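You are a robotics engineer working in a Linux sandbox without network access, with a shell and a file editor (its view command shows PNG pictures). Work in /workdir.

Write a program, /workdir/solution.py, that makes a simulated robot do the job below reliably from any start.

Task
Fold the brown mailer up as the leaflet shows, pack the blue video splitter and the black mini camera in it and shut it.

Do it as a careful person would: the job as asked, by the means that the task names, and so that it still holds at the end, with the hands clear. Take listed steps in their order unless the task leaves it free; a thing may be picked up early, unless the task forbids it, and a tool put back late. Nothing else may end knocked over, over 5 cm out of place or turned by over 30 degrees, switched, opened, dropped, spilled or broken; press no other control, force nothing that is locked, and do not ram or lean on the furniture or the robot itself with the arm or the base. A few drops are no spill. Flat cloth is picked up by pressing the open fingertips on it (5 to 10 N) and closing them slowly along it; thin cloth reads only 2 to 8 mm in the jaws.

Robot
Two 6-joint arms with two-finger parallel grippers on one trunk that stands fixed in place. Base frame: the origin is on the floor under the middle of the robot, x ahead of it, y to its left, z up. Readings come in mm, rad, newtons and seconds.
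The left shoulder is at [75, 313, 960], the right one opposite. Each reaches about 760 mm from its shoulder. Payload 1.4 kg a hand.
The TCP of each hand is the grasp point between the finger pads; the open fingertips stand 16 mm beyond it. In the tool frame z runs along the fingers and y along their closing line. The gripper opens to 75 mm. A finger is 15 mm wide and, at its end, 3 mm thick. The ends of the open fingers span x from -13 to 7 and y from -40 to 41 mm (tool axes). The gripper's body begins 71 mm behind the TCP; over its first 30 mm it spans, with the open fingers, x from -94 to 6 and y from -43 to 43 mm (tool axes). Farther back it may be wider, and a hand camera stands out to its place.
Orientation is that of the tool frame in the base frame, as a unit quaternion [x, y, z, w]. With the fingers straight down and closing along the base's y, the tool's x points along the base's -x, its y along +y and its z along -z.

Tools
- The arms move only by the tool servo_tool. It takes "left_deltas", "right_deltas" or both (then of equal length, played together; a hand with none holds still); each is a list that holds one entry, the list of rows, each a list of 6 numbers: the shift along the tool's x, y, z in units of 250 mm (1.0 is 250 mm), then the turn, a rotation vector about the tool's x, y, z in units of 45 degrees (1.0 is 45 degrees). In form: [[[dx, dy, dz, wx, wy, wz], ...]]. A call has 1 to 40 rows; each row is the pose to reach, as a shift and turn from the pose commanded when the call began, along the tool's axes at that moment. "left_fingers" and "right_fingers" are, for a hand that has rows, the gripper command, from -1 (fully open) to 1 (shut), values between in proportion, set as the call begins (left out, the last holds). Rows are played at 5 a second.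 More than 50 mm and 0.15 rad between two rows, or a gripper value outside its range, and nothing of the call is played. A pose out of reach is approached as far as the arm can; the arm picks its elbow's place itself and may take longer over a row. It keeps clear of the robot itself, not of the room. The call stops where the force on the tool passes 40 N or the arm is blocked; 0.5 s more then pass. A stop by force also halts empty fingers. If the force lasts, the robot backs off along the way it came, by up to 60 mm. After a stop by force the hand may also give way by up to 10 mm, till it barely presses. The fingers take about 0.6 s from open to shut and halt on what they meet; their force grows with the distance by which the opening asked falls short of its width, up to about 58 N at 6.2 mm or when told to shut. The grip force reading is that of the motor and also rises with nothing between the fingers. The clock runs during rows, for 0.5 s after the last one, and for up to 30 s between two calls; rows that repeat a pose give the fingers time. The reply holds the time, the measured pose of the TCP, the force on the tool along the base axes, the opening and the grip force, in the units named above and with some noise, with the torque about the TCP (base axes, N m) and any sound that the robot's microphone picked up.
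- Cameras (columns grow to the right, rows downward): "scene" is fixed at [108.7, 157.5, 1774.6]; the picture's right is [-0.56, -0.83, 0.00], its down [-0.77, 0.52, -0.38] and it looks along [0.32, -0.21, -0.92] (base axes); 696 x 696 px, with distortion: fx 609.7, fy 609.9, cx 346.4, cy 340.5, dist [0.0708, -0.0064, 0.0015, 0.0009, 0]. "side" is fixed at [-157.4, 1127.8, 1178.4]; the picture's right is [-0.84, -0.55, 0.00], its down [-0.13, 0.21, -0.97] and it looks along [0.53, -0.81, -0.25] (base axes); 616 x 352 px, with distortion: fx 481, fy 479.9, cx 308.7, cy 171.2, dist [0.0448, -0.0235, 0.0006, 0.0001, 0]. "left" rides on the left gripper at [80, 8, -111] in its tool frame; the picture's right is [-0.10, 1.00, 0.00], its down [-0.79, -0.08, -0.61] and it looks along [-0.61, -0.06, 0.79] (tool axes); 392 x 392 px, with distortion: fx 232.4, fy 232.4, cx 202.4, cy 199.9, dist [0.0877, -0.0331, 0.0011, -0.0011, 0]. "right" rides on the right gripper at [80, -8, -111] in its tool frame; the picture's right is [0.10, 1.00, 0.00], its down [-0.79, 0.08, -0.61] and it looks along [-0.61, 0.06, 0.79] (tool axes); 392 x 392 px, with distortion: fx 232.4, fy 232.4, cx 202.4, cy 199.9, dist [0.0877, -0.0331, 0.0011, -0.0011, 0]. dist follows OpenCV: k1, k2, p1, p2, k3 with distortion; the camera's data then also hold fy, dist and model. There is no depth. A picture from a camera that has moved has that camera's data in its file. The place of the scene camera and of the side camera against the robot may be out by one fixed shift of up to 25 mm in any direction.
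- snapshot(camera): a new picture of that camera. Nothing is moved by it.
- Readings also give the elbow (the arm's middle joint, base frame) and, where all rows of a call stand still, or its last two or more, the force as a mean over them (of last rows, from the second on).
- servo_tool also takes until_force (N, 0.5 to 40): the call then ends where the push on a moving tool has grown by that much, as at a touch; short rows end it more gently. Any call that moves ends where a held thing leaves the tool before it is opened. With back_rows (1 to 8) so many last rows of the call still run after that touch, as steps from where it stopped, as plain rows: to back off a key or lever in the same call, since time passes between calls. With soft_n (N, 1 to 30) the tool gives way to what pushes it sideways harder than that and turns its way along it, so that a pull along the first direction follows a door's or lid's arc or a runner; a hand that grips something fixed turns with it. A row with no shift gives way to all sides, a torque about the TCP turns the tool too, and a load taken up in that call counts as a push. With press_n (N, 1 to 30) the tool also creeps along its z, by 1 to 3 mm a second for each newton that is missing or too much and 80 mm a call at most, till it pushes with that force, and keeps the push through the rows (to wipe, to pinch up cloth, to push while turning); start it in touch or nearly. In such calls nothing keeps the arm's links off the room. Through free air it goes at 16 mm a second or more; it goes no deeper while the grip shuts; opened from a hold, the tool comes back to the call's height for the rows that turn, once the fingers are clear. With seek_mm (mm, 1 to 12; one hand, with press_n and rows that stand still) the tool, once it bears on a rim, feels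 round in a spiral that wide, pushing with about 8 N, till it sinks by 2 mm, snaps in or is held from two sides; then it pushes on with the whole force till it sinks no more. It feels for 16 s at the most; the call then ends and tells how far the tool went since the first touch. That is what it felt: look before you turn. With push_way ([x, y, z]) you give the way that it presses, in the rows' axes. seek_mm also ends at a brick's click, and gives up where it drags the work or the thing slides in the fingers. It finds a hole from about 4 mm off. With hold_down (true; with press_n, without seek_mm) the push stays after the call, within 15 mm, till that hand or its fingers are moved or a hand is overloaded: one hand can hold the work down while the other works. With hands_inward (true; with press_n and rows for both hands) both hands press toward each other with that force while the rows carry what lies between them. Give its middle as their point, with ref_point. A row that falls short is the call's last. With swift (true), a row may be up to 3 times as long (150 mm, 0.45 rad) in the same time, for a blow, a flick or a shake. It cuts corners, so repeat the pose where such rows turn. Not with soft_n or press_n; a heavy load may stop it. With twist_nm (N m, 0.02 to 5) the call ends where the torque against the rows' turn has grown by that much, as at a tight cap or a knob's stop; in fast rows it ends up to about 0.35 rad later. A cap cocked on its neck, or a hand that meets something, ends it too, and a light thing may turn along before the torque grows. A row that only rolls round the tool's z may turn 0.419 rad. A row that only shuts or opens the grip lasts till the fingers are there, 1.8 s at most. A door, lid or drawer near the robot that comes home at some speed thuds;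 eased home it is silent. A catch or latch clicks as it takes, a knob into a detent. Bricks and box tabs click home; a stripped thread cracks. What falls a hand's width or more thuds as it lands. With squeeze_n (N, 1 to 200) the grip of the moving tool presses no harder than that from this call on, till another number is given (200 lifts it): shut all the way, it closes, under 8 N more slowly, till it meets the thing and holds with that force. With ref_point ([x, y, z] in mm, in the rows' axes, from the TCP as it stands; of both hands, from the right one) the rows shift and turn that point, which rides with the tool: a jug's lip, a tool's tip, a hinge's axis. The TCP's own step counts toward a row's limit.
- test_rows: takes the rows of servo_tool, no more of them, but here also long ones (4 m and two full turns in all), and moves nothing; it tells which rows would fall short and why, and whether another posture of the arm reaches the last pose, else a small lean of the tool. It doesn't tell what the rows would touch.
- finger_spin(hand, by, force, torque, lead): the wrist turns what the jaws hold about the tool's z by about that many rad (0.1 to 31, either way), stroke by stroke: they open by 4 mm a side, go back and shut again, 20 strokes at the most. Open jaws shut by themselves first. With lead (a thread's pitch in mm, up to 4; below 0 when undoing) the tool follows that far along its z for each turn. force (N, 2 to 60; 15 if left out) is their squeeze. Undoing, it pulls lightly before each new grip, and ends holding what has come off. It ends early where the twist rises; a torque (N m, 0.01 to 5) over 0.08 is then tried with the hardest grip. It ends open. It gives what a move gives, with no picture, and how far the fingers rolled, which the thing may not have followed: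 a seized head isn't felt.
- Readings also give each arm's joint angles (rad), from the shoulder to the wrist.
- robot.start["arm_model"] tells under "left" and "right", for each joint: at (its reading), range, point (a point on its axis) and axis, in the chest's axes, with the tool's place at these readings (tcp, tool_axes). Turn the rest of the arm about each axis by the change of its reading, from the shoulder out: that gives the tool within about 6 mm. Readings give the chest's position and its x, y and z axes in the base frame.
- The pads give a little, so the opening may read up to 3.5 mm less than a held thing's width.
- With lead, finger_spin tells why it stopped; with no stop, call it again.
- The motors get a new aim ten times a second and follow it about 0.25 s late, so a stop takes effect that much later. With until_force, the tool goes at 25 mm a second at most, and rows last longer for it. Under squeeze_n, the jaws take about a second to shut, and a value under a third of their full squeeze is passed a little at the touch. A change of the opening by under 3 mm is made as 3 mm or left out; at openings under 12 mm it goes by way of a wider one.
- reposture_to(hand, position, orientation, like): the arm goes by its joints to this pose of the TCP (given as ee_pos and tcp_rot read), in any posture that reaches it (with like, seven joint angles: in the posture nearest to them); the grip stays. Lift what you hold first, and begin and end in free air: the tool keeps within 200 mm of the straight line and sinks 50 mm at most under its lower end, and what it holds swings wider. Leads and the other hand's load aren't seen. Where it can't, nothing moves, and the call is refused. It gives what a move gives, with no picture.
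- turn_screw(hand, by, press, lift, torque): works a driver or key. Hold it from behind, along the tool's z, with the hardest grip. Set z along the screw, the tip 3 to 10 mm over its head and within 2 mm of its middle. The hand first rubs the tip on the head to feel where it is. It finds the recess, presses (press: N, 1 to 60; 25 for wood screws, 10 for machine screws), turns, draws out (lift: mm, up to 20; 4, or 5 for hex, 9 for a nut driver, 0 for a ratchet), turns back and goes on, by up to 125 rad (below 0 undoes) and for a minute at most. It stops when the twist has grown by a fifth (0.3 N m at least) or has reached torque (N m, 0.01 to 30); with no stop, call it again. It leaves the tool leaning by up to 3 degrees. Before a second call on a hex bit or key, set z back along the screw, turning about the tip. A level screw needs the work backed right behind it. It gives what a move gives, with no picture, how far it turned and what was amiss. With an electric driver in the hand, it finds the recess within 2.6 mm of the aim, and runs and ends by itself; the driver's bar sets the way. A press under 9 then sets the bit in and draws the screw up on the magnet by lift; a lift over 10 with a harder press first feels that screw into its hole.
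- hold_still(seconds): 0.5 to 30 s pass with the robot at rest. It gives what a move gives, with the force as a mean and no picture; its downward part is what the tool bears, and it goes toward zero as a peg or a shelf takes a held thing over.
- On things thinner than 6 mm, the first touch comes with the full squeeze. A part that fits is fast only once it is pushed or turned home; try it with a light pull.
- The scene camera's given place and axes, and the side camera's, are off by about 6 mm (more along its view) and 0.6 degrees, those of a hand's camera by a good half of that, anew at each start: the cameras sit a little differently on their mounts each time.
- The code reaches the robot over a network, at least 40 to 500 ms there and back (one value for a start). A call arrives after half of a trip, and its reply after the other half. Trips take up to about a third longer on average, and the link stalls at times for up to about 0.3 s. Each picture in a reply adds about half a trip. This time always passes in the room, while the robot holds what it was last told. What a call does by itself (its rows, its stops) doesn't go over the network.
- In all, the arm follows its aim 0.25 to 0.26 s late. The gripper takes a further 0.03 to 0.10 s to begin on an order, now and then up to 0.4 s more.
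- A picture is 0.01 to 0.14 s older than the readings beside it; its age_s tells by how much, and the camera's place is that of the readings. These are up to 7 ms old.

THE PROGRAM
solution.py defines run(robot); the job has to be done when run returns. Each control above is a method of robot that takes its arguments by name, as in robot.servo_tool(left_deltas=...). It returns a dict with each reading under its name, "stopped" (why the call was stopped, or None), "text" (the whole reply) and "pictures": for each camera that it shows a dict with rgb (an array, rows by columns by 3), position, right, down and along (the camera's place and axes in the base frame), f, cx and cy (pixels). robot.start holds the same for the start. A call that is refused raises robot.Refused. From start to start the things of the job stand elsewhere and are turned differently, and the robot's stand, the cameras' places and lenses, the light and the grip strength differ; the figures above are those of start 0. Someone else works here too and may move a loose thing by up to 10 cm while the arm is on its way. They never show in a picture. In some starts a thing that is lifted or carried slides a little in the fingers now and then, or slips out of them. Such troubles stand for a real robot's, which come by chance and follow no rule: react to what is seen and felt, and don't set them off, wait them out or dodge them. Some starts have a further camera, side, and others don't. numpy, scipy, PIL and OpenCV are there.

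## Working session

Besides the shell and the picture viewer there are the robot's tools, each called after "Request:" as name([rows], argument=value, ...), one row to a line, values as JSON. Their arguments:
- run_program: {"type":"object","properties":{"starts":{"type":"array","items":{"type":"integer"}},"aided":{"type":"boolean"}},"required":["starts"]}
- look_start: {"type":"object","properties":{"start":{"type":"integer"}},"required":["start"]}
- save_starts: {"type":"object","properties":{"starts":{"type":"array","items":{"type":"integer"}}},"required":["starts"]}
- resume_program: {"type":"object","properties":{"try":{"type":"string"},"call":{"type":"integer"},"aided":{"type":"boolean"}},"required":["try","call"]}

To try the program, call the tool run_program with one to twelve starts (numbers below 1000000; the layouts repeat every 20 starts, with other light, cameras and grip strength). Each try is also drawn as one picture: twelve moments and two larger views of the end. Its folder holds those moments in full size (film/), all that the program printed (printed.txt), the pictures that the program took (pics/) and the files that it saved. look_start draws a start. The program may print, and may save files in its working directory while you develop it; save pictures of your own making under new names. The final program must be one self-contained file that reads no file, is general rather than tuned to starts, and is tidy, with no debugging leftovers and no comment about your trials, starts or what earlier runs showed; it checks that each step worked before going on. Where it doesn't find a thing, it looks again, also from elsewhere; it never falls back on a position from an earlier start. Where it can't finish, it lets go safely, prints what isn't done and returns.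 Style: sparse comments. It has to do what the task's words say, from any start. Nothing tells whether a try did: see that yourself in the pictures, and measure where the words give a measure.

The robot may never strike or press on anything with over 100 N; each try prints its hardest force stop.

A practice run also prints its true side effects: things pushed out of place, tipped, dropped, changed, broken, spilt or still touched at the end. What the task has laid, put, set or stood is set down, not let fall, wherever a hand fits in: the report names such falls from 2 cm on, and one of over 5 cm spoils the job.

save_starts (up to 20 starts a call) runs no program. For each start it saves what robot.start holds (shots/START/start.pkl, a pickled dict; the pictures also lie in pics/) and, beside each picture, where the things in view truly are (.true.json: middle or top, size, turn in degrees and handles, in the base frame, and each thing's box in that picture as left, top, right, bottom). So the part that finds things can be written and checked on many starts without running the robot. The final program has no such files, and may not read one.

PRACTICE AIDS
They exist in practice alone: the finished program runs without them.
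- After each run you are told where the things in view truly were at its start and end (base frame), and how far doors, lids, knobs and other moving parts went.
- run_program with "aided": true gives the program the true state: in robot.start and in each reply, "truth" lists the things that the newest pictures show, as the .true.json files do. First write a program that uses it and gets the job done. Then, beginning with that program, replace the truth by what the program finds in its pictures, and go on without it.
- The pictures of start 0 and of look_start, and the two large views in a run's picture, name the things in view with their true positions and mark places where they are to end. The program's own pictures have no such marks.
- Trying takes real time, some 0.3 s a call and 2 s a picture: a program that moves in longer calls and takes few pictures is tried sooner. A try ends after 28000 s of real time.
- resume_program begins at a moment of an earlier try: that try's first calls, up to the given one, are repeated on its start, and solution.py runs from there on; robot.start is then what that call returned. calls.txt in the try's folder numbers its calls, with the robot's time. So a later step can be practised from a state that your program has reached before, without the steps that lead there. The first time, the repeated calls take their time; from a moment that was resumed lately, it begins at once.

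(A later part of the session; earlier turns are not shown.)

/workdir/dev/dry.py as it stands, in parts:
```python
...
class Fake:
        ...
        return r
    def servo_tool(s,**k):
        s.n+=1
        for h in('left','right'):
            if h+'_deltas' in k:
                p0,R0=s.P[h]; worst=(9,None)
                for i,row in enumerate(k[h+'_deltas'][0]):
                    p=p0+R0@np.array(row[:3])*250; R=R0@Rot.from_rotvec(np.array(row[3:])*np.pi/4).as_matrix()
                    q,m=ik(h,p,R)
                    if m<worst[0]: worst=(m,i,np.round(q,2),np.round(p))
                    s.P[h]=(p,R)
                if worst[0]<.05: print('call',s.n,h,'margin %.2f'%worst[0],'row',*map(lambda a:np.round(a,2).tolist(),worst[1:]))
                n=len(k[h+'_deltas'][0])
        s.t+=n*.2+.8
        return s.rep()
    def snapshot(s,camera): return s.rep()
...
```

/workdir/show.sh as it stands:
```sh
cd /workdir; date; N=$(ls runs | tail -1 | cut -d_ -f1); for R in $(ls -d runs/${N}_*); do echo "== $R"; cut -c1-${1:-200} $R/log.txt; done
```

```bash
cd /workdir/dev; cat > p0_head.py <<'E'
import cv2
import numpy as np
from scipy.spatial.transform import Rotation as Rot

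HANDS = ('left', 'right')
SIGN = {'left': 1, 'right': -1}
DOWN = np.diag([-1., 1, -1])
TIP = np.array([0., 0, 16])


class Failed(Exception):
    pass


def vec(*a):
    return np.array(a, float)


def ex(w):
    return Rot.from_rotvec(w).as_matrix()


def rv(R):
    return Rot.from_matrix(R).as_rotvec()


def rx(a):
    c, s = np.cos(np.radians(a)), np.sin(np.radians(a))
    return np.array([[1, 0, 0], [0, c, -s], [0, s, c]])


def ry(a):
    c, s = np.cos(np.radians(a)), np.sin(np.radians(a))
    return np.array([[c, 0, s], [0, 1, 0], [-s, 0, c]])


def rz(a):
    c, s = np.cos(np.radians(a)), np.sin(np.radians(a))
    return np.array([[c, -s, 0], [s, c, 0], [0, 0, 1]])


E
cat > p1_arm.py <<'E'
# ---------------------------------------------------------------- arms

LOW = vec(-2.583, -1.536, 0.035, -1.536, 0.035, -2.059)
HIGH = vec(3.019, 2.059, 3.054, 1.536, 3.107, 2.059)
STIFF = vec(80, 80, 80, 10, 10, 10) * 1000           # N mm per rad
DEAD = np.radians([.25, .72, .48, .4, .3, .33])      # joint friction, as an angle
WRIST = vec(-44, 0, -166.3)


def fk(hand, q):
    """Fingertip, orientation, joint points and joint axes."""
    s, d = SIGN[hand], np.degrees(q)
    foot = vec(60, 300 * s, 960)
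    R = rz(-s * d[0])
    across, shoulder = R[:, 1], foot + R @ (20, 0, 0)
    R = R @ ry(d[1])
    elbow = shoulder + R @ (0, 0, 264)
    R = R @ ry(d[2] - 90)
    knuckle = elbow + R @ (245, 0, 60)
    R = R @ ry(d[3] - 90)
    wrist, fifth = knuckle + R @ (0, 0, -74), s * R[:, 0]
    R = R @ rx(s * (d[4] - 90)) @ rz(s * d[5])
    axes = np.array([(0, 0, -s), across, across, across, fifth, s * R[:, 2]])
    R = R @ DOWN
    return wrist + R @ (TIP - WRIST), R, np.array([foot, shoulder, elbow, knuckle, wrist, wrist]), axes


def ik(hand, tip, R):
    """Joint angles and how far they stay from their ends (rad)."""
    s = SIGN[hand]
    w = tip + R @ (WRIST - TIP) - (60, 300 * s, 960)
    azimuth = np.arctan2(w[1], w[0])
    M = rz(-np.degrees(azimuth)) @ R @ DOWN
    pitch, yaw, roll = np.arctan2(M[0, 2], M[2, 2]), -np.arcsin(np.clip(M[1, 2], -1, 1)), np.arctan2(M[1, 0], M[1, 1])
    x, z = np.hypot(w[0], w[1]) - 20 + 74 * np.sin(pitch), w[2] + 74 * np.cos(pitch)
    fore = np.hypot(245, 60)
    c = (x * x + z * z - 264 ** 2 - fore ** 2) / (2 * 264 * fore)
    bend = np.arccos(np.clip(c, -1, 1))
    q2 = np.arctan2(x, z) - np.arctan2(fore * np.sin(bend), 264 + fore * np.cos(bend))
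    q3 = bend + np.arctan2(60, 245)
    q = vec(-s * azimuth, q2, q3, pitch + np.pi - q2 - q3, np.pi / 2 + s * yaw, s * roll)
    return q, min((q - LOW).min(), (HIGH - q).min(), (1 - c) * 5)


def jacobian(hand, q):
    tip, _, points, axes = fk(hand, q)
    return np.cross(axes, tip - points).T


class Arm:
    """One arm: turns wanted fingertip poses and pushes into commands for its soft joints."""

    def __init__(self, hand, reply):
        self.hand = hand
        self.read(reply)
        self.sync()
        self.jaws = self.width

    def read(self, reply):
        self.R = Rot.from_quat(reply[self.hand + '_tcp_rot']).as_matrix()
        self.tip = np.array(reply[self.hand + '_ee_pos']) + self.R @ TIP
        self.q = ik(self.hand, self.tip, self.R)[0]
        self.force = np.array(reply[self.hand + '_ft_force'], float)
        self.width = reply[self.hand + '_gripper_width']

    def sync(self):
        self.sent = (self.tip, self.R)
        self.aim = (self.tip, self.R, np.zeros(3))
        self.q_aim, self.drag = self.q, np.zeros(6)

    def plan(self, way, step, turn):
        """Wanted (tip, R, push) for every row."""
        rows, (p0, R0, f0) = [], self.aim
        for p, R, f, *own in way:
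            w = rv(R0.T @ R)
            n = max(np.linalg.norm(p - p0) / (own[0] if own else step), np.linalg.norm(w) / turn,
                    np.linalg.norm(f - f0) / 5, 1)
            n = int(np.ceil(n - 1e-3))
            rows += [(p0 + (p - p0) * k / n, R0 @ ex(w * k / n), f0 + (f - f0) * k / n) for k in range(1, n + 1)]
            p0, R0, f0 = p, R, f
        return rows

    def command(self, row):
        q = ik(self.hand, row[0], row[1])[0]
        self.drag = np.clip(self.drag + (q - self.q_aim) / np.radians(.15), -1, 1)
        self.aim, self.q_aim = row, q
        q = q + DEAD * self.drag + jacobian(self.hand, q).T @ row[2] / STIFF
        return fk(self.hand, np.clip(q, LOW + .02, HIGH - .02))[:2]

    def delta(self, pose, since):
        (p, R), (p0, R0) = pose, since
        return np.r_[R0.T @ (p - R @ TIP - p0 + R0 @ TIP) / 250, rv(R0.T @ R) / (np.pi / 4)]


class Body:
    def __init__(self, robot):
        self.robot, self.reply = robot, robot.start
        self.arm = {h: Arm(h, robot.start) for h in HANDS}
        self.heard = ''

    def take(self, reply):
        self.reply = reply
        for arm in self.arm.values():
            arm.read(reply)

    def move(self, ways, jaws=None, step=42, turn=.12, rest=0, **options):
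        """Plays ways of (tip, R, push) for one hand or both; False if cut short."""
        ways = dict(ways)
        for h, width in (jaws or {}).items():
            ways.setdefault(h, [self.arm[h].aim])
            self.arm[h].jaws = width
        rows = {h: self.arm[h].plan(way, step, turn) for h, way in ways.items()}
        count = max(map(len, rows.values())) + rest
        poses = {h: [self.arm[h].command(r[min(k, len(r) - 1)]) for k in range(count)] for h, r in rows.items()}
        played, last = [], {h: self.arm[h].sent for h in poses}
        for k in range(count):
            now = {h: poses[h][k] for h in poses}
            d = np.array([self.arm[h].delta(now[h], last[h]) for h in now])
            n = int(max(np.linalg.norm(d[:, :3], axis=1).max() / .19, np.linalg.norm(d[:, 3:], axis=1).max() / .18)) + 1
            played += [{h: (last[h][0] + (now[h][0] - last[h][0]) * j / n,
                            last[h][1] @ ex(rv(last[h][1].T @ now[h][1]) * j / n)) for h in now} for j in range(1, n + 1)]
            last = now
        for k in range(0, len(played), 40):
            part, args = played[k:k + 40], dict(options)
            for h in poses:
                arm = self.arm[h]
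                args[h + '_deltas'] = [[arm.delta(row[h], arm.sent).tolist() for row in part]]
                if jaws and h in jaws:
                    args[h + '_fingers'] = float(np.clip(1 - jaws[h] / 37.5, -1, 1))
                arm.sent = part[-1][h]
            self.take(self.robot.servo_tool(**args))
            self.heard += self.reply['text']
            if self.reply['stopped'] or 'out of reach' in self.reply['text']:
                for h in poses:
                    self.arm[h].sync()
                return False
        return True

    def look(self, camera):
        return self.robot.snapshot(camera=camera)['pictures'][camera]


E
cat > dbg.py <<'E'
import os,time,pickle
np.set_printoptions(precision=1, suppress=True, linewidth=200)
def log(*a):
    with open('log.txt','a') as f: print(*a,file=f)
def variant(): return int(os.getcwd().split('start')[-1].split('_')[0])//20
REC=[]; T0=time.time()
_move=Body.move
def _m(self,ways,*a,**k):
    ok=_move(self,ways,*a,**k)
    extra=[l for l in self.reply['text'].split('\n') if l and not l.startswith(('left_','right_','chest','time_s','left joints','right joints','stops so far'))]
    if extra: log('   TEXT',[e[:170] for e in extra])
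    REC.append(dict(r={k:v for k,v in self.reply.items() if k!='pictures'},hands=list(ways),wall=time.time()-T0,arms={h:dict(aim=a.aim,sent=a.sent,drag=a.drag,q=a.q,q_aim=a.q_aim) for h,a in self.arm.items()}))
    pickle.dump(REC,open('log.pkl','wb'))
    return ok
Body.move=_m
_look=Body.look
def _l(self,cam):
    r=self.robot.snapshot(camera=cam)
    REC.append(dict(snap=cam,truth=r.get('truth'),r={k:v for k,v in self.reply.items() if k!='pictures'},wall=time.time()-T0))
    pickle.dump(REC,open('log.pkl','wb'))
    return r['pictures'][cam]
Body.look=_l
def things(r):
    t=r.get('truth',[]); return t['things'] if isinstance(t,dict) else t
def angles(r):
    return ' '.join(sorted(f"{''.join(w[0] for w in t['name'].split()[2:])}={t['now']:.0f}" for t in things(r) if 'mailer' in t['name'] and 'now' in t and abs(t['now'])>1.5))+' '+' '.join(f"@{t['centre'][0]:.0f},{t['centre'][1]:.0f},{t['yaw']:.0f}"+(f" tilt {t['tilt']}" if t.get('tilt') else '') for t in things(r) if t['name']=='brown mailer')
def ori(cam,pitch=0,roll=0):
    return rz(cam)@np.diag([1.,-1,-1])@ry(-pitch)@rx(roll)
class Fr:
    def __init__(s,r):
        m=[t for t in things(r) if t['name']=='brown mailer'][0]
        s.o=vec(m['centre'][0],m['centre'][1],740); s.R=rz(m['yaw'])
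    def __call__(s,p,O,f=(0,0,0),*own):
        return (s.o+s.R@np.array(p,float),s.R@O,s.R@np.array(f,float),*own)
    def inv(s,p): return s.R.T@(p-s.o)
E
sed -i 's/q,m=ik(h,p,R)/q,m=ik(h,p+R[:,2]*16,R)/; s/def servo_tool(s,\*\*k):/def servo_tool(s,**k):\n        k.pop("until_force",0)/; s/r\[.text.\]=..;/r["text"]=""; r["stopped"]=None;/' dry.py
cat > e6.py <<'E'
def run(robot):
    b=Body(robot); B=Fr(robot.start); V=variant()%4; A=b.arm['left']
    def rep(tag): log(tag,b.reply['time_s'],'tip',B.inv(A.tip),'err',B.R.T@(A.tip-A.aim[0]),'F',B.R.T@A.force,angles(b.reply))
    OR=ori(-60,10,-25); hold=(90,0); N=8
    if V==0: # side wall
        O=lambda a:ori(-80,0,8); H=vec(-108,0,1.5); D=vec(-1,0,0); L=141.5+3; 
    if V==1: # front wall
        O=lambda a:ori(180,0,-8); H=vec(-70,-59,1.5); D=vec(0,-1,0); L=68+3; hold=(100,30); N=10
    if V==2: # front ear
        O=lambda a:ori(-110,0,5); H=vec(-105,-88,1.5); D=vec(-1,0,0); L=54+3; hold=(90,-80); OR=ori(-30,10,-15); N=10
    Z=vec(0,0,1)
    def P(r,z,f=(0,0,0),*own): return B(H+D*r+Z*(z-1.5),O(0),f,*own)
    def Q(r,a,n=0,t=0):
        c,s=np.cos(np.radians(a)),np.sin(np.radians(a)); e=D*c+Z*s
        return B(H+e*r,O(a),-n*e+t*(Z*c-D*s))
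    b.move({'left':[P(L+9,100),P(L+9,15)],'right':[B((*hold,150),OR),B((*hold,15),OR)]},jaws={'left':0,'right':0}); rep('above')
    b.move({'left':[P(L+9,0,-2*Z,8)],'right':[B((*hold,3),OR,-18*Z,8)]}); rep('land')
    z0=B.inv(A.tip)[2]; H[2]=z0
    b.move({'left':[B(H+D*L,O(0),-D*N*.6-Z*1.5,3),B(H+D*L,O(0),-D*N-Z*1.5)]}); rep('push')
    L=(B.inv(A.tip)-H)@D
    b.look('left')
    for a in (5,12,25,40,60):
        b.move({'left':[Q(L,x,N,1) for x in np.linspace(a*.6,a,3)]},step=5); rep(f'lift{a}')
        if a in(12,60): b.look('left')
    b.move({'left':[Q(L,60),Q(L+20,55),Q(L+20,20)]},step=10); rep('rel')
    b.move({'left':[P(L+10,6),P(L-15,6)]},step=10); rep('under')
    r=L-15
    for way in ([30,45,70,90],[70,45,25],[45,70,90,110,130],[110,90,70,45]):
        b.move({'left':[Q(r,a) for a in way]},step=20); rep(f'a{way[-1]}')
    b.look('left')
E
cat p0_head.py p1_arm.py dbg.py e6.py > ../solution.py; python3 dry.py 0 20 40; cat /tmp/dry_start0/log.txt | head -4
```

```text
start 0 time 34 calls 14
start 20 time 29 calls 14
start 40 time 26 calls 14
above 3.8 tip [-257.2   -2.6    8.5] err [ 4.3 -2.6 -6.5] F [-0.  -0.5  0.2]  @388,78,-107
land 5.4 tip [-257.2   -4.2  -11.4] err [  4.3  -4.2 -11.4] F [-0.  -0.5  0.2]  @388,78,-107
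push 7.4 tip [-200.8  -15.8  -17.3] err [ 51.7 -15.8  -5.9] F [-0.  -0.5  0.2]  @388,78,-107
lift5 10.8 tip [-152.6   -9.7    6.2] err [47.8 -9.7  9.6] F [-0.  -0.5  0.2]  @388,78,-107
```

Request:
run_program(starts=[0,20,40], aided=true)

```text
start 0: the program ran to its end; ended at 42 s after 18 calls; force stops 0; side effects: post box is still touched; picture: runs/007_start0/film.png
truly, at the start (base frame, mm): brown mailer middle [388.0, 78.0, 741.0], turned -107.0 degrees; blue video splitter middle [634.0, -148.0, 750.0], turned 117.0 degrees; brown mailer inside top [392.0, 77.0, 743.0], turned -107.0 degrees; black mini camera middle [640.0, 245.0, 751.0], turned -14.0 degrees; folded work shorts middle [408.0, 578.0, 764.0], turned -89.0 degrees; folded work shorts middle [402.0, 569.0, 748.0], turned -91.0 degrees; top tool cabinet drawer middle [551.0, -600.0, 872.0], slid to 0.0 (shut 0.0, open 375.0); second tool cabinet drawer middle [551.0, -600.0, 779.0], slid to 0.0 (shut 0.0, open 375.0); brown mailer left front ear middle [337.0, 230.0, 741.0], turned to -0.0 degrees (shut 90.0, open 0.0); brown mailer left inner wall middle [450.0, 286.0, 741.0], turned to 0.0 degrees (shut 90.0, open 0.0); brown mailer right inner wall middle [326.0, -129.0, 741.0], turned to 0.0 degrees (shut 90.0, open 0.0); brown mailer left wall top middle [439.0, 251.0, 741.0], turned to 0.0 degrees (shut 90.0, open 0.0); brown mailer left outer wall middle [428.0, 215.0, 741.0], turned to -0.0 degrees (shut 90.0, open 0.0); brown mailer right wall top middle [337.0, -94.0, 741.0], turned to 0.0 degrees (shut 90.0, open 0.0); third tool cabinet drawer middle [551.0, -600.0, 685.0], slid to 0.0 (shut 0.0, open 375.0)
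truly, at the end (base frame, mm): brown mailer middle [388.0, 78.0, 741.0], turned -107.0 degrees; blue video splitter middle [634.0, -148.0, 750.0], turned 117.0 degrees; brown mailer inside top [392.0, 77.0, 743.0], turned -107.0 degrees; black mini camera middle [640.0, 245.0, 751.0], turned -14.0 degrees; brown mailer right outer wall middle [347.0, -58.0, 742.0], turned to 0.0 degrees (shut 90.0, open 0.0); brown mailer right wall top middle [337.0, -94.0, 742.0], turned to -0.0 degrees (shut 90.0, open 0.0); brown mailer right front ear middle [263.0, -21.0, 742.0], turned to 0.0 degrees (shut 90.0, open 0.0); brown mailer left inner wall middle [450.0, 286.0, 745.0], turned to 4.4 degrees (shut 90.0, open 0.0); brown mailer right back ear middle [438.0, -74.0, 742.0], turned to 0.0 degrees (shut 90.0, open 0.0); brown mailer left wall top middle [439.0, 251.0, 742.0], turned to 1.6 degrees (shut 90.0, open 0.0); brown mailer right inner wall middle [326.0, -129.0, 742.0], turned to -0.0 degrees (shut 90.0, open 0.0); brown mailer left outer wall middle [429.0, 215.0, 742.0], turned to 0.1 degrees (shut 90.0, open 0.0); brown mailer front wall middle [299.0, 105.0, 742.0], turned to 0.0 degrees (shut 90.0, open 0.0); brown mailer back wall middle [477.0, 52.0, 742.0], turned to 0.0 degrees (shut 90.0, open 0.0); brown mailer left back ear middle [513.0, 178.0, 742.0], turned to -0.0 degrees (shut 90.0, open 0.0); brown mailer left front ear middle [338.0, 230.0, 742.0], turned to -0.0 degrees (shut 90.0, open 0.0)
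truly, parts that move: top tool cabinet drawer slides from 0 (shut) to 375 (open) mm: 0 at the start, 0 to 0 on the way, 0 at the end; second tool cabinet drawer slides from 0 (shut) to 375 (open) mm: 0 at the start, 0 to 0 on the way, 0 at the end; brown mailer left front ear turns from 90 (shut) to 0 (open) degrees: -0 at the start, -0 to -0 on the way, -0 at the end; brown mailer left inner wall turns from 90 (shut) to 0 (open) degrees: 0 at the start, 0 to 12.8 on the way, 4.4 at the end; brown mailer right inner wall turns from 90 (shut) to 0 (open) degrees: 0 at the start, 0 to 0 on the way, -0 at the end; brown mailer left wall top turns from 90 (shut) to 0 (open) degrees: 0 at the start, -0.2 to 12.8 on the way, 1.6 at the end; brown mailer left outer wall turns from 90 (shut) to 0 (open) degrees: -0 at the start, -0 to 1.4 on the way, 0.1 at the end; brown mailer right wall top turns from 90 (shut) to 0 (open) degrees: 0 at the start, 0 to 0 on the way, -0 at the end

start 20: the program ran to its end; ended at 33 s after 18 calls; force stops 0; side effects: post box is still touched; post box front is still touched; post box right side is still touched; picture: runs/007_start20/film.png
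truly, at the start (base frame, mm): brown mailer middle [388.0, 78.0, 741.0], turned -107.0 degrees; blue video splitter middle [634.0, -148.0, 750.0], turned 117.0 degrees; brown mailer inside top [392.0, 77.0, 743.0], turned -107.0 degrees; black mini camera middle [640.0, 245.0, 751.0], turned -14.0 degrees; brown mailer left front ear middle [337.0, 230.0, 741.0], turned to -0.0 degrees (shut 90.0, open 0.0); brown mailer front wall middle [299.0, 105.0, 741.0], turned to 0.0 degrees (shut 90.0, open 0.0); brown mailer left outer wall middle [428.0, 215.0, 741.0], turned to -0.0 degrees (shut 90.0, open 0.0); brown mailer left wall top middle [439.0, 251.0, 741.0], turned to 0.0 degrees (shut 90.0, open 0.0); top tool cabinet drawer middle [551.0, -600.0, 872.0], slid to 0.0 (shut 0.0, open 375.0); brown mailer left inner wall middle [450.0, 286.0, 741.0], turned to 0.0 degrees (shut 90.0, open 0.0); brown mailer right front ear middle [263.0, -21.0, 741.0], turned to -0.0 degrees (shut 90.0, open 0.0); second tool cabinet drawer middle [551.0, -600.0, 779.0], slid to 0.0 (shut 0.0, open 375.0); brown mailer left back ear middle [513.0, 178.0, 741.0], turned to 0.0 degrees (shut 90.0, open 0.0); brown mailer back wall middle [477.0, 52.0, 741.0], turned to -0.0 degrees (shut 90.0, open 0.0); brown mailer right outer wall middle [347.0, -58.0, 741.0], turned to -0.0 degrees (shut 90.0, open 0.0); brown mailer right inner wall middle [326.0, -129.0, 741.0], turned to 0.0 degrees (shut 90.0, open 0.0)
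truly, at the end (base frame, mm): brown mailer middle [398.0, 79.0, 741.0], turned -111.0 degrees; blue video splitter middle [633.0, -160.0, 750.0], turned 119.0 degrees; brown mailer inside top [401.0, 78.0, 743.0], turned -111.0 degrees; black mini camera middle [640.0, 245.0, 751.0], turned -14.0 degrees; brown mailer right outer wall middle [347.0, -54.0, 741.0], turned to 0.0 degrees (shut 90.0, open 0.0); brown mailer right back ear middle [437.0, -76.0, 742.0], turned to 0.2 degrees (shut 90.0, open 0.0); brown mailer right wall top middle [334.0, -89.0, 741.0], turned to 0.0 degrees (shut 90.0, open 0.0); brown mailer left front ear middle [359.0, 235.0, 742.0], turned to 0.0 degrees (shut 90.0, open 0.0); brown mailer front wall middle [311.0, 112.0, 741.0], turned to 0.0 degrees (shut 90.0, open 0.0); brown mailer left outer wall middle [449.0, 212.0, 742.0], turned to 0.1 degrees (shut 90.0, open 0.0); brown mailer right inner wall middle [320.0, -123.0, 742.0], turned to 0.0 degrees (shut 90.0, open 0.0); brown mailer right front ear middle [265.0, -11.0, 742.0], turned to 0.2 degrees (shut 90.0, open 0.0); brown mailer left wall top middle [462.0, 247.0, 742.0], turned to -0.0 degrees (shut 90.0, open 0.0); brown mailer back wall middle [485.0, 46.0, 741.0], turned to 0.0 degrees (shut 90.0, open 0.0); brown mailer right lid wing middle [527.0, -101.0, 742.0], turned to 0.1 degrees (shut 90.0, open 0.0); brown mailer left inner wall middle [475.0, 282.0, 742.0], turned to -0.0 degrees (shut 90.0, open 0.0)
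truly, parts that move: brown mailer left front ear turns from 90 (shut) to 0 (open) degrees: -0 at the start, -0 to -0 on the way, 0 at the end; brown mailer front wall turns from 90 (shut) to 0 (open) degrees: 0 at the start, 0 to 0 on the way, 0 at the end; brown mailer left outer wall turns from 90 (shut) to 0 (open) degrees: -0 at the start, -0 to 0.1 on the way, 0.1 at the end; brown mailer left wall top turns from 90 (shut) to 0 (open) degrees: 0 at the start, 0 to 0 on the way, -0 at the end; top tool cabinet drawer slides from 0 (shut) to 375 (open) mm: 0 at the start, 0 to 0 on the way, 0 at the end; brown mailer left inner wall turns from 90 (shut) to 0 (open) degrees: 0 at the start, 0 to 0 on the way, -0 at the end; brown mailer right front ear turns from 90 (shut) to 0 (open) degrees: -0 at the start, -0 to 0.2 on the way, 0.2 at the end; second tool cabinet drawer slides from 0 (shut) to 375 (open) mm: 0 at the start, 0 to 0 on the way, 0 at the end

start 40: the program ran to its end; ended at 25 s after 18 calls; force stops 0; side effects: post box front is still touched; post box left front ear is still touched; picture: runs/007_start40/film.png
truly, at the start (base frame, mm): brown mailer middle [388.0, 78.0, 741.0], turned -107.0 degrees; blue video splitter middle [634.0, -148.0, 750.0], turned 117.0 degrees; brown mailer inside top [392.0, 77.0, 743.0], turned -107.0 degrees; black mini camera middle [640.0, 245.0, 751.0], turned -14.0 degrees; folded work shorts middle [408.0, 578.0, 764.0], turned -89.0 degrees; folded work shorts middle [402.0, 569.0, 748.0], turned -91.0 degrees; top tool cabinet drawer middle [551.0, -600.0, 872.0], slid to 0.0 (shut 0.0, open 375.0); second tool cabinet drawer middle [551.0, -600.0, 779.0], slid to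 0.0 (shut 0.0, open 375.0); brown mailer left inner wall middle [450.0, 286.0, 741.0], turned to 0.0 degrees (shut 90.0, open 0.0); brown mailer right inner wall middle [326.0, -129.0, 741.0], turned to 0.0 degrees (shut 90.0, open 0.0); brown mailer left front ear middle [337.0, 230.0, 741.0], turned to -0.0 degrees (shut 90.0, open 0.0); brown mailer left wall top middle [439.0, 251.0, 741.0], turned to 0.0 degrees (shut 90.0, open 0.0); third tool cabinet drawer middle [551.0, -600.0, 685.0], slid to 0.0 (shut 0.0, open 375.0); brown mailer right wall top middle [337.0, -94.0, 741.0], turned to 0.0 degrees (shut 90.0, open 0.0); brown mailer left outer wall middle [428.0, 215.0, 741.0], turned to -0.0 degrees (shut 90.0, open 0.0); brown mailer right outer wall middle [347.0, -58.0, 741.0], turned to -0.0 degrees (shut 90.0, open 0.0)
truly, at the end (base frame, mm): brown mailer middle [388.0, 77.0, 742.0], turned -107.0 degrees; blue video splitter middle [634.0, -148.0, 750.0], turned 117.0 degrees; brown mailer inside top [392.0, 75.0, 743.0], turned -107.0 degrees; black mini camera middle [640.0, 245.0, 751.0], turned -14.0 degrees; brown mailer left front ear middle [334.0, 212.0, 767.0], turned to 71.4 degrees (shut 90.0, open 0.0); brown mailer right front ear middle [262.0, -22.0, 742.0], turned to 0.1 degrees (shut 90.0, open 0.0); brown mailer front wall middle [299.0, 104.0, 741.0], turned to 0.0 degrees (shut 90.0, open 0.0); brown mailer left outer wall middle [430.0, 213.0, 742.0], turned to -0.0 degrees (shut 90.0, open 0.0); brown mailer right outer wall middle [346.0, -60.0, 742.0], turned to 0.0 degrees (shut 90.0, open 0.0); brown mailer left wall top middle [441.0, 249.0, 742.0], turned to -0.0 degrees (shut 90.0, open 0.0); brown mailer right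 wall top middle [336.0, -95.0, 742.0], turned to -0.0 degrees (shut 90.0, open 0.0); brown mailer left inner wall middle [452.0, 284.0, 742.0], turned to -0.0 degrees (shut 90.0, open 0.0); brown mailer right inner wall middle [325.0, -131.0, 742.0], turned to -0.0 degrees (shut 90.0, open 0.0); brown mailer right back ear middle [437.0, -76.0, 742.0], turned to 0.0 degrees (shut 90.0, open 0.0); brown mailer left back ear middle [514.0, 175.0, 742.0], turned to -0.0 degrees (shut 90.0, open 0.0); brown mailer back wall middle [477.0, 49.0, 742.0], turned to -0.0 degrees (shut 90.0, open 0.0)
truly, parts that move: top tool cabinet drawer slides from 0 (shut) to 375 (open) mm: 0 at the start, 0 to 0 on the way, 0 at the end; second tool cabinet drawer slides from 0 (shut) to 375 (open) mm: 0 at the start, 0 to 0 on the way, 0 at the end; brown mailer left inner wall turns from 90 (shut) to 0 (open) degrees: 0 at the start, 0 to 0 on the way, -0 at the end; brown mailer right inner wall turns from 90 (shut) to 0 (open) degrees: 0 at the start, 0 to 0 on the way, -0 at the end; brown mailer left front ear turns from 90 (shut) to 0 (open) degrees: -0 at the start, -0 to 129.1 on the way, 71.4 at the end; brown mailer left wall top turns from 90 (shut) to 0 (open) degrees: 0 at the start, 0 to 0 on the way, -0 at the end; third tool cabinet drawer slides from 0 (shut) to 375 (open) mm: 0 at the start, 0 to 0 on the way, 0 at the end; brown mailer right wall top turns from 90 (shut) to 0 (open) degrees: 0 at the start, 0 to 0 on the way, -0 at the end
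```

```bash
sh /workdir/show.sh
```

```text
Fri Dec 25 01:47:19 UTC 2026
== runs/007_start0
above 3.8 tip [-260.9   -1.1   13.5] err [ 0.6 -1.1 -1.5] F [-1.  -0.1  1.8]  @388,78,-107
land 5.4 tip [-261.1   -1.4   -1.3] err [ 0.4 -1.4 -1.3] F [-1.4 -0.9  3.9]  @388,78,-107
push 7.4 tip [-248.2   -0.4   -0.4] err [ 4.3 -0.4  0.9] F [-8.9 -0.9  0.4]  @388,78,-107
lift5 9.6 tip [-247.    -0.3   10.8] err [ 0.7 -0.3 -0.2] F [-9.4 -0.1 -0.4] liw=3 lwt=3 @388,78,-107
lift12 11.7 tip [-241.6   -0.1   29.9] err [ 3.5 -0.1  2. ] F [-8.5  1.2  0.4] liw=13 lwt=13 @388,78,-107
lift25 14.7 tip [-192.8   -9.8   55. ] err [42.3 -9.8 -3. ] F [-1.3 -0.7 -1.8] liw=2 @388,78,-107
lift40 17.4 tip [-177.5   -6.8   82.9] err [38.  -6.8 -6. ] F [-1.   1.3  0.2] liw=2 @388,78,-107
lift60 21.1 tip [-152.4   -5.   106.9] err [ 25.7  -5.  -13.3] F [-0.7  2.3  0.1] liw=2 @388,78,-107
rel 25.6 tip [-257.8   -0.5   54.2] err [ 0.7 -0.5  0.6] F [ 2.9 -4.6  0.5] liw=2 @388,78,-107
under 28.2 tip [-249.9   -0.1    2.5] err [-16.7  -0.1  -0.8] F [-5.3  1.4  0.5] liw=2 @388,78,-107
a90 31.6 tip [-106.7   -0.2  124.5] err [ 1.3 -0.2  0.5] F [-0.1  2.9 -0.5] liw=4 lwt=2 @388,78,-107
a25 34.2 tip [-221.4   -2.6   51. ] err [ 0.1 -2.6 -0.7] F [ 1.  -2.3  0.8] liw=4 lwt=2 @388,78,-107
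a130 38.1 tip [-27.4  -1.5  93.5] err [ 0.1 -1.5 -1.2] F [-1.2 -2.9  1.6] lwt=2 @388,78,-107
a45 41.4 tip [-198.     1.6   85.5] err [-1.4  1.6 -1.8] F [-0.4  2.2 -0.4] liw=4 lwt=2 @388,78,-107
== runs/007_start20
above 4.6 tip [ -69.9 -140.9   11.9] err [ 0.1 -1.9 -3.1] F [ 0.1 -0.5  0.7]  @388,78,-107
land 6.7 tip [ -69.9 -144.1   -0.7] err [ 0.1 -5.1 -0.7] F [-0.3 -1.5  7.1]  @388,78,-107
push 8.7 tip [-50.1 -55.   23. ] err [19.9 75.  23.6] F [ 2.1  0.6 -0.9]  @398,79,-111
lift5 13.8 tip [-54.1  34.6  38.3] err [15.9 89.6 39.4] F [ 0.4 -1.9  0.2]  @398,79,-111
lift12 15.3 tip [-54.9  32.3  35.4] err [15.1 87.4 36.9] F [-0.2 -1.5  1.5]  @398,79,-111
lift25 17.6 tip [-53.3  25.8  28.3] err [16.7 81.2 30.6] F [-0.8 -0.8  0.6]  @398,79,-111
lift40 19.1 tip [-56.4   7.1  13.8] err [13.6 63.1 17. ] F [-0.1  0.4  0.9]  @398,79,-111
lift60 20.7 tip [-57.7 -10.9   2.5] err [12.3 46.1  6.7] F [1.7 0.5 5. ]  @398,79,-111
rel 23.6 tip [-69.6 -74.8   3.1] err [ 0.4 -0.8 -1.7] F [-1.3 -1.2  2.1]  @397,79,-111
under 25.4 tip [-69.8 -41.9   3.3] err [ 0.2 -1.9 -0.5] F [-0.2 -3.   0.8]  @398,79,-111
a90 27.2 tip [-68.6 -42.1   1. ] err [ 1.4 16.9 20.7] F [ 1.9 -0.8 13. ]  @398,79,-111
a25 28.8 tip [-69.6 -41.2   1.8] err [ 0.4  0.6 10.5] F [ 0.3 -5.1  7.3]  @398,79,-111
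a130 30.7 tip [-67.3 -42.7   1.4] err [ 2.7 28.5 16.6] F [0.8 2.5 6. ]  @398,79,-111
a45 32.5 tip [-69.4 -41.8   0.7] err [ 0.6  3.8 14.8] F [ 2.1 -5.7 14. ]  @398,79,-111
== runs/007_start40
above 3.6 tip [-169.5  -88.    12.6] err [ 1.5 -0.  -2.4] F [ 0.1 -0.2  1. ]  @388,78,-107
land 5.0 tip [-169.   -89.4   -1.3] err [ 2.  -1.4 -1.3] F [-0.1  0.7  4.9]  @388,78,-107
push 6.6 tip [-157.2  -89.3   -0.9] err [ 4.8 -1.3  0.4] F [-11.5   1.6   3.8]  @388,78,-107
lift5 8.2 tip [-156.5  -89.1    2.6] err [ 0.5 -1.1 -0.6] F [-11.8  -0.4  -1. ] lfe=3 @388,78,-107
lift12 9.4 tip [-155.5  -87.7    9. ] err [ 0.5  0.3 -0.5] F [-12.1   0.5   0. ] lfe=10 @388,77,-107
lift25 10.8 tip [-152.9  -87.2   19.1] err [-0.7  0.8 -1.6] F [-10.8  -1.8   0.6] lfe=21 @388,77,-107
lift40 12.4 tip [-146.6  -86.7   32. ] err [-1.6  1.3 -0.2] F [-8.1 -1.6  3. ] lfe=36 @388,77,-107
lift60 14.4 tip [-135.6  -86.    43.6] err [-4.5  2.  -0.2] F [-7.1 -0.2  6.1] lfe=54 @388,77,-107
rel 17.4 tip [-174.2  -89.8   22.8] err [-1.4 -1.8 -0.6] F [0.3 0.1 1.5] lfe=24 @388,77,-107
under 19.2 tip [-159.1  -89.3    7.4] err [-16.9  -1.3   4.2] F [-6.   1.2  0.5] lfe=29 @388,77,-107
a90 20.7 tip [-109.5  -89.8   37.8] err [-4.5 -1.8  2. ] F [-1.  -0.4 -2. ] lfe=92 @388,77,-107
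a25 21.9 tip [-149.5  -87.5   18.9] err [-10.9   0.5   4.6] F [-0.9 -2.1  4.1] lfe=48 @388,77,-107
a130 23.5 tip [-83.5 -86.7  27.4] err [-2.4  1.3  0.3] F [-1.3  0.3  1.2] lfe=129 @388,77,-107
a45 24.9 tip [-134.9  -87.2   23. ] err [-3.6  0.8 -1.9] F [ 1.7 -1.4  1.7] lfe=71 @388,77,-107
```

```bash
cd /workdir; ls -la . dev runs | head -80; cat dev/p0_head.py dev/p1_arm.py
```

```text
.:
total 48
drwxr-xr-x  8 agent agent  4096 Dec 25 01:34 .
drwxr-xr-x 22 root  root   4096 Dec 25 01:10 ..
drwxr-xr-x  2 agent agent  4096 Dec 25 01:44 dev
drwxr-xr-x  2 agent agent  4096 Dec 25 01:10 pics
drwxr-xr-x 18 agent agent  4096 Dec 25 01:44 runs
drwxr-xr-x 22 agent agent  4096 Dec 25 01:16 shots
-rw-r--r--  1 agent agent   140 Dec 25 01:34 show.sh
-rw-r--r--  1 agent agent 10515 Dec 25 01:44 solution.py
drwxr-xr-x  3 agent agent  4096 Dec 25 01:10 start0
drwxr-xr-x  2 agent agent  4096 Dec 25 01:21 v

dev:
total 72
drwxr-xr-x 2 agent agent 4096 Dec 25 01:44 .
drwxr-xr-x 8 agent agent 4096 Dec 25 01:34 ..
-rw-r--r-- 1 agent agent  616 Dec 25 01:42 a.py
-rw-r--r-- 1 agent agent 3734 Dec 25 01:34 base0.py
-rw-r--r-- 1 agent agent 1960 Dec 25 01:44 dbg.py
-rw-r--r-- 1 agent agent 1720 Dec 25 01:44 dry.py
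-rw-r--r-- 1 agent agent 1007 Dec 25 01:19 e1.py
-rw-r--r-- 1 agent agent 1003 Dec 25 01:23 e2.py
-rw-r--r-- 1 agent agent 1837 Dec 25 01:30 e3.py
-rw-r--r-- 1 agent agent 1097 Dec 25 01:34 e4.py
-rw-r--r-- 1 agent agent 1802 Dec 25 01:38 e5.py
-rw-r--r-- 1 agent agent 1710 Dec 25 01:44 e6.py
-rw-r--r-- 1 agent agent 1078 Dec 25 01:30 kin.py
-rw-r--r-- 1 agent agent 1724 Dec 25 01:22 lib.py
-rw-r--r-- 1 agent agent  668 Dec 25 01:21 mont.py
-rw-r--r-- 1 agent agent  766 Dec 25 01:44 p0_head.py
-rw-r--r-- 1 agent agent 6079 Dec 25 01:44 p1_arm.py

runs:
total 72
drwxr-xr-x 18 agent agent 4096 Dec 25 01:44 .
drwxr-xr-x  8 agent agent 4096 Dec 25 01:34 ..
drwxr-xr-x  4 agent agent 4096 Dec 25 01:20 002_start0
drwxr-xr-x  4 agent agent 4096 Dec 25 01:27 003_start0
drwxr-xr-x  4 agent agent 4096 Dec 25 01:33 004_start0
drwxr-xr-x  4 agent agent 4096 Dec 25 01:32 004_start20
drwxr-xr-x  4 agent agent 4096 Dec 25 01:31 004_start40
drwxr-xr-x  4 agent agent 4096 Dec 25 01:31 004_start60
drwxr-xr-x  4 agent agent 4096 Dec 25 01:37 005_start0
drwxr-xr-x  4 agent agent 4096 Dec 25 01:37 005_start20
drwxr-xr-x  4 agent agent 4096 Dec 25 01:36 005_start40
drwxr-xr-x  4 agent agent 4096 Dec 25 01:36 005_start60
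drwxr-xr-x  4 agent agent 4096 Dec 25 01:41 006_start0
drwxr-xr-x  4 agent agent 4096 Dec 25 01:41 006_start20
drwxr-xr-x  4 agent agent 4096 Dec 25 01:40 006_start40
drwxr-xr-x  4 agent agent 4096 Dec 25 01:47 007_start0
drwxr-xr-x  4 agent agent 4096 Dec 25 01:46 007_start20
drwxr-xr-x  4 agent agent 4096 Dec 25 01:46 007_start40
import cv2
import numpy as np
from scipy.spatial.transform import Rotation as Rot

HANDS = ('left', 'right')
SIGN = {'left': 1, 'right': -1}
DOWN = np.diag([-1., 1, -1])
TIP = np.array([0., 0, 16])


class Failed(Exception):
    pass


def vec(*a):
    return np.array(a, float)


def ex(w):
    return Rot.from_rotvec(w).as_matrix()


def rv(R):
    return Rot.from_matrix(R).as_rotvec()


def rx(a):
    c, s = np.cos(np.radians(a)), np.sin(np.radians(a))
    return np.array([[1, 0, 0], [0, c, -s], [0, s, c]])


def ry(a):
    c, s = np.cos(np.radians(a)), np.sin(np.radians(a))
    return np.array([[c, 0, s], [0, 1, 0], [-s, 0, c]])


def rz(a):
    c, s = np.cos(np.radians(a)), np.sin(np.radians(a))
    return np.array([[c, -s, 0], [s, c, 0], [0, 0, 1]])


# ---------------------------------------------------------------- arms

LOW = vec(-2.583, -1.536, 0.035, -1.536, 0.035, -2.059)
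HIGH = vec(3.019, 2.059, 3.054, 1.536, 3.107, 2.059)
STIFF = vec(80, 80, 80, 10, 10, 10) * 1000           # N mm per rad
DEAD = np.radians([.25, .72, .48, .4, .3, .33])      # joint friction, as an angle
WRIST = vec(-44, 0, -166.3)


def fk(hand, q):
    """Fingertip, orientation, joint points and joint axes."""
    s, d = SIGN[hand], np.degrees(q)
    foot = vec(60, 300 * s, 960)
    R = rz(-s * d[0])
    across, shoulder = R[:, 1], foot + R @ (20, 0, 0)
    R = R @ ry(d[1])
    elbow = shoulder + R @ (0, 0, 264)
    R = R @ ry(d[2] - 90)
    knuckle = elbow + R @ (245, 0, 60)
    R = R @ ry(d[3] - 90)
    wrist, fifth = knuckle + R @ (0, 0, -74), s * R[:, 0]
    R = R @ rx(s * (d[4] - 90)) @ rz(s * d[5])
    axes = np.array([(0, 0, -s), across, across, across, fifth, s * R[:, 2]])
    R = R @ DOWN
    return wrist + R @ (TIP - WRIST), R, np.array([foot, shoulder, elbow, knuckle, wrist, wrist]), axes


def ik(hand, tip, R):
    """Joint angles and how far they stay from their ends (rad)."""
    s = SIGN[hand]
    w = tip + R @ (WRIST - TIP) - (60, 300 * s, 960)
    azimuth = np.arctan2(w[1], w[0])
    M = rz(-np.degrees(azimuth)) @ R @ DOWN
    pitch, yaw, roll = np.arctan2(M[0, 2], M[2, 2]), -np.arcsin(np.clip(M[1, 2], -1, 1)), np.arctan2(M[1, 0], M[1, 1])
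    x, z = np.hypot(w[0], w[1]) - 20 + 74 * np.sin(pitch), w[2] + 74 * np.cos(pitch)
    fore = np.hypot(245, 60)
    c = (x * x + z * z - 264 ** 2 - fore ** 2) / (2 * 264 * fore)
    bend = np.arccos(np.clip(c, -1, 1))
    q2 = np.arctan2(x, z) - np.arctan2(fore * np.sin(bend), 264 + fore * np.cos(bend))
    q3 = bend + np.arctan2(60, 245)
    q = vec(-s * azimuth, q2, q3, pitch + np.pi - q2 - q3, np.pi / 2 + s * yaw, s * roll)
    return q, min((q - LOW).min(), (HIGH - q).min(), (1 - c) * 5)


def jacobian(hand, q):
    tip, _, points, axes = fk(hand, q)
    return np.cross(axes, tip - points).T


class Arm:
    """One arm: turns wanted fingertip poses and pushes into commands for its soft joints."""

    def __init__(self, hand, reply):
        self.hand = hand
        self.read(reply)
        self.sync()
        self.jaws = self.width

    def read(self, reply):
        self.R = Rot.from_quat(reply[self.hand + '_tcp_rot']).as_matrix()
        self.tip = np.array(reply[self.hand + '_ee_pos']) + self.R @ TIP
        self.q = ik(self.hand, self.tip, self.R)[0]
        self.force = np.array(reply[self.hand + '_ft_force'], float)
        self.width = reply[self.hand + '_gripper_width']

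    def sync(self):
        self.sent = (self.tip, self.R)
        self.aim = (self.tip, self.R, np.zeros(3))
        self.q_aim, self.drag = self.q, np.zeros(6)

    def plan(self, way, step, turn):
        """Wanted (tip, R, push) for every row."""
        rows, (p0, R0, f0) = [], self.aim
        for p, R, f, *own in way:
            w = rv(R0.T @ R)
            n = max(np.linalg.norm(p - p0) / (own[0] if own else step), np.linalg.norm(w) / turn,
                    np.linalg.norm(f - f0) / 5, 1)
            n = int(np.ceil(n - 1e-3))
            rows += [(p0 + (p - p0) * k / n, R0 @ ex(w * k / n), f0 + (f - f0) * k / n) for k in range(1, n + 1)]
            p0, R0, f0 = p, R, f
        return rows

    def command(self, row):
        q = ik(self.hand, row[0], row[1])[0]
        self.drag = np.clip(self.drag + (q - self.q_aim) / np.radians(.15), -1, 1)
        self.aim, self.q_aim = row, q
        q = q + DEAD * self.drag + jacobian(self.hand, q).T @ row[2] / STIFF
        return fk(self.hand, np.clip(q, LOW + .02, HIGH - .02))[:2]

    def delta(self, pose, since):
        (p, R), (p0, R0) = pose, since
        return np.r_[R0.T @ (p - R @ TIP - p0 + R0 @ TIP) / 250, rv(R0.T @ R) / (np.pi / 4)]


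class Body:
    def __init__(self, robot):
        self.robot, self.reply = robot, robot.start
        self.arm = {h: Arm(h, robot.start) for h in HANDS}
        self.heard = ''

    def take(self, reply):
        self.reply = reply
        for arm in self.arm.values():
            arm.read(reply)

    def move(self, ways, jaws=None, step=42, turn=.12, rest=0, **options):
        """Plays ways of (tip, R, push) for one hand or both; False if cut short."""
        ways = dict(ways)
        for h, width in (jaws or {}).items():
            ways.setdefault(h, [self.arm[h].aim])
            self.arm[h].jaws = width
        rows = {h: self.arm[h].plan(way, step, turn) for h, way in ways.items()}
        count = max(map(len, rows.values())) + rest
        poses = {h: [self.arm[h].command(r[min(k, len(r) - 1)]) for k in range(count)] for h, r in rows.items()}
        played, last = [], {h: self.arm[h].sent for h in poses}
        for k in range(count):
            now = {h: poses[h][k] for h in poses}
            d = np.array([self.arm[h].delta(now[h], last[h]) for h in now])
            n = int(max(np.linalg.norm(d[:, :3], axis=1).max() / .19, np.linalg.norm(d[:, 3:], axis=1).max() / .18)) + 1
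            played += [{h: (last[h][0] + (now[h][0] - last[h][0]) * j / n,
                            last[h][1] @ ex(rv(last[h][1].T @ now[h][1]) * j / n)) for h in now} for j in range(1, n + 1)]
            last = now
        for k in range(0, len(played), 40):
            part, args = played[k:k + 40], dict(options)
            for h in poses:
                arm = self.arm[h]
                args[h + '_deltas'] = [[arm.delta(row[h], arm.sent).tolist() for row in part]]
                if jaws and h in jaws:
                    args[h + '_fingers'] = float(np.clip(1 - jaws[h] / 37.5, -1, 1))
                arm.sent = part[-1][h]
            self.take(self.robot.servo_tool(**args))
            self.heard += self.reply['text']
            if self.reply['stopped'] or 'out of reach' in self.reply['text']:
                for h in poses:
                    self.arm[h].sync()
                return False
        return True

    def look(self, camera):
        return self.robot.snapshot(camera=camera)['pictures'][camera]
```

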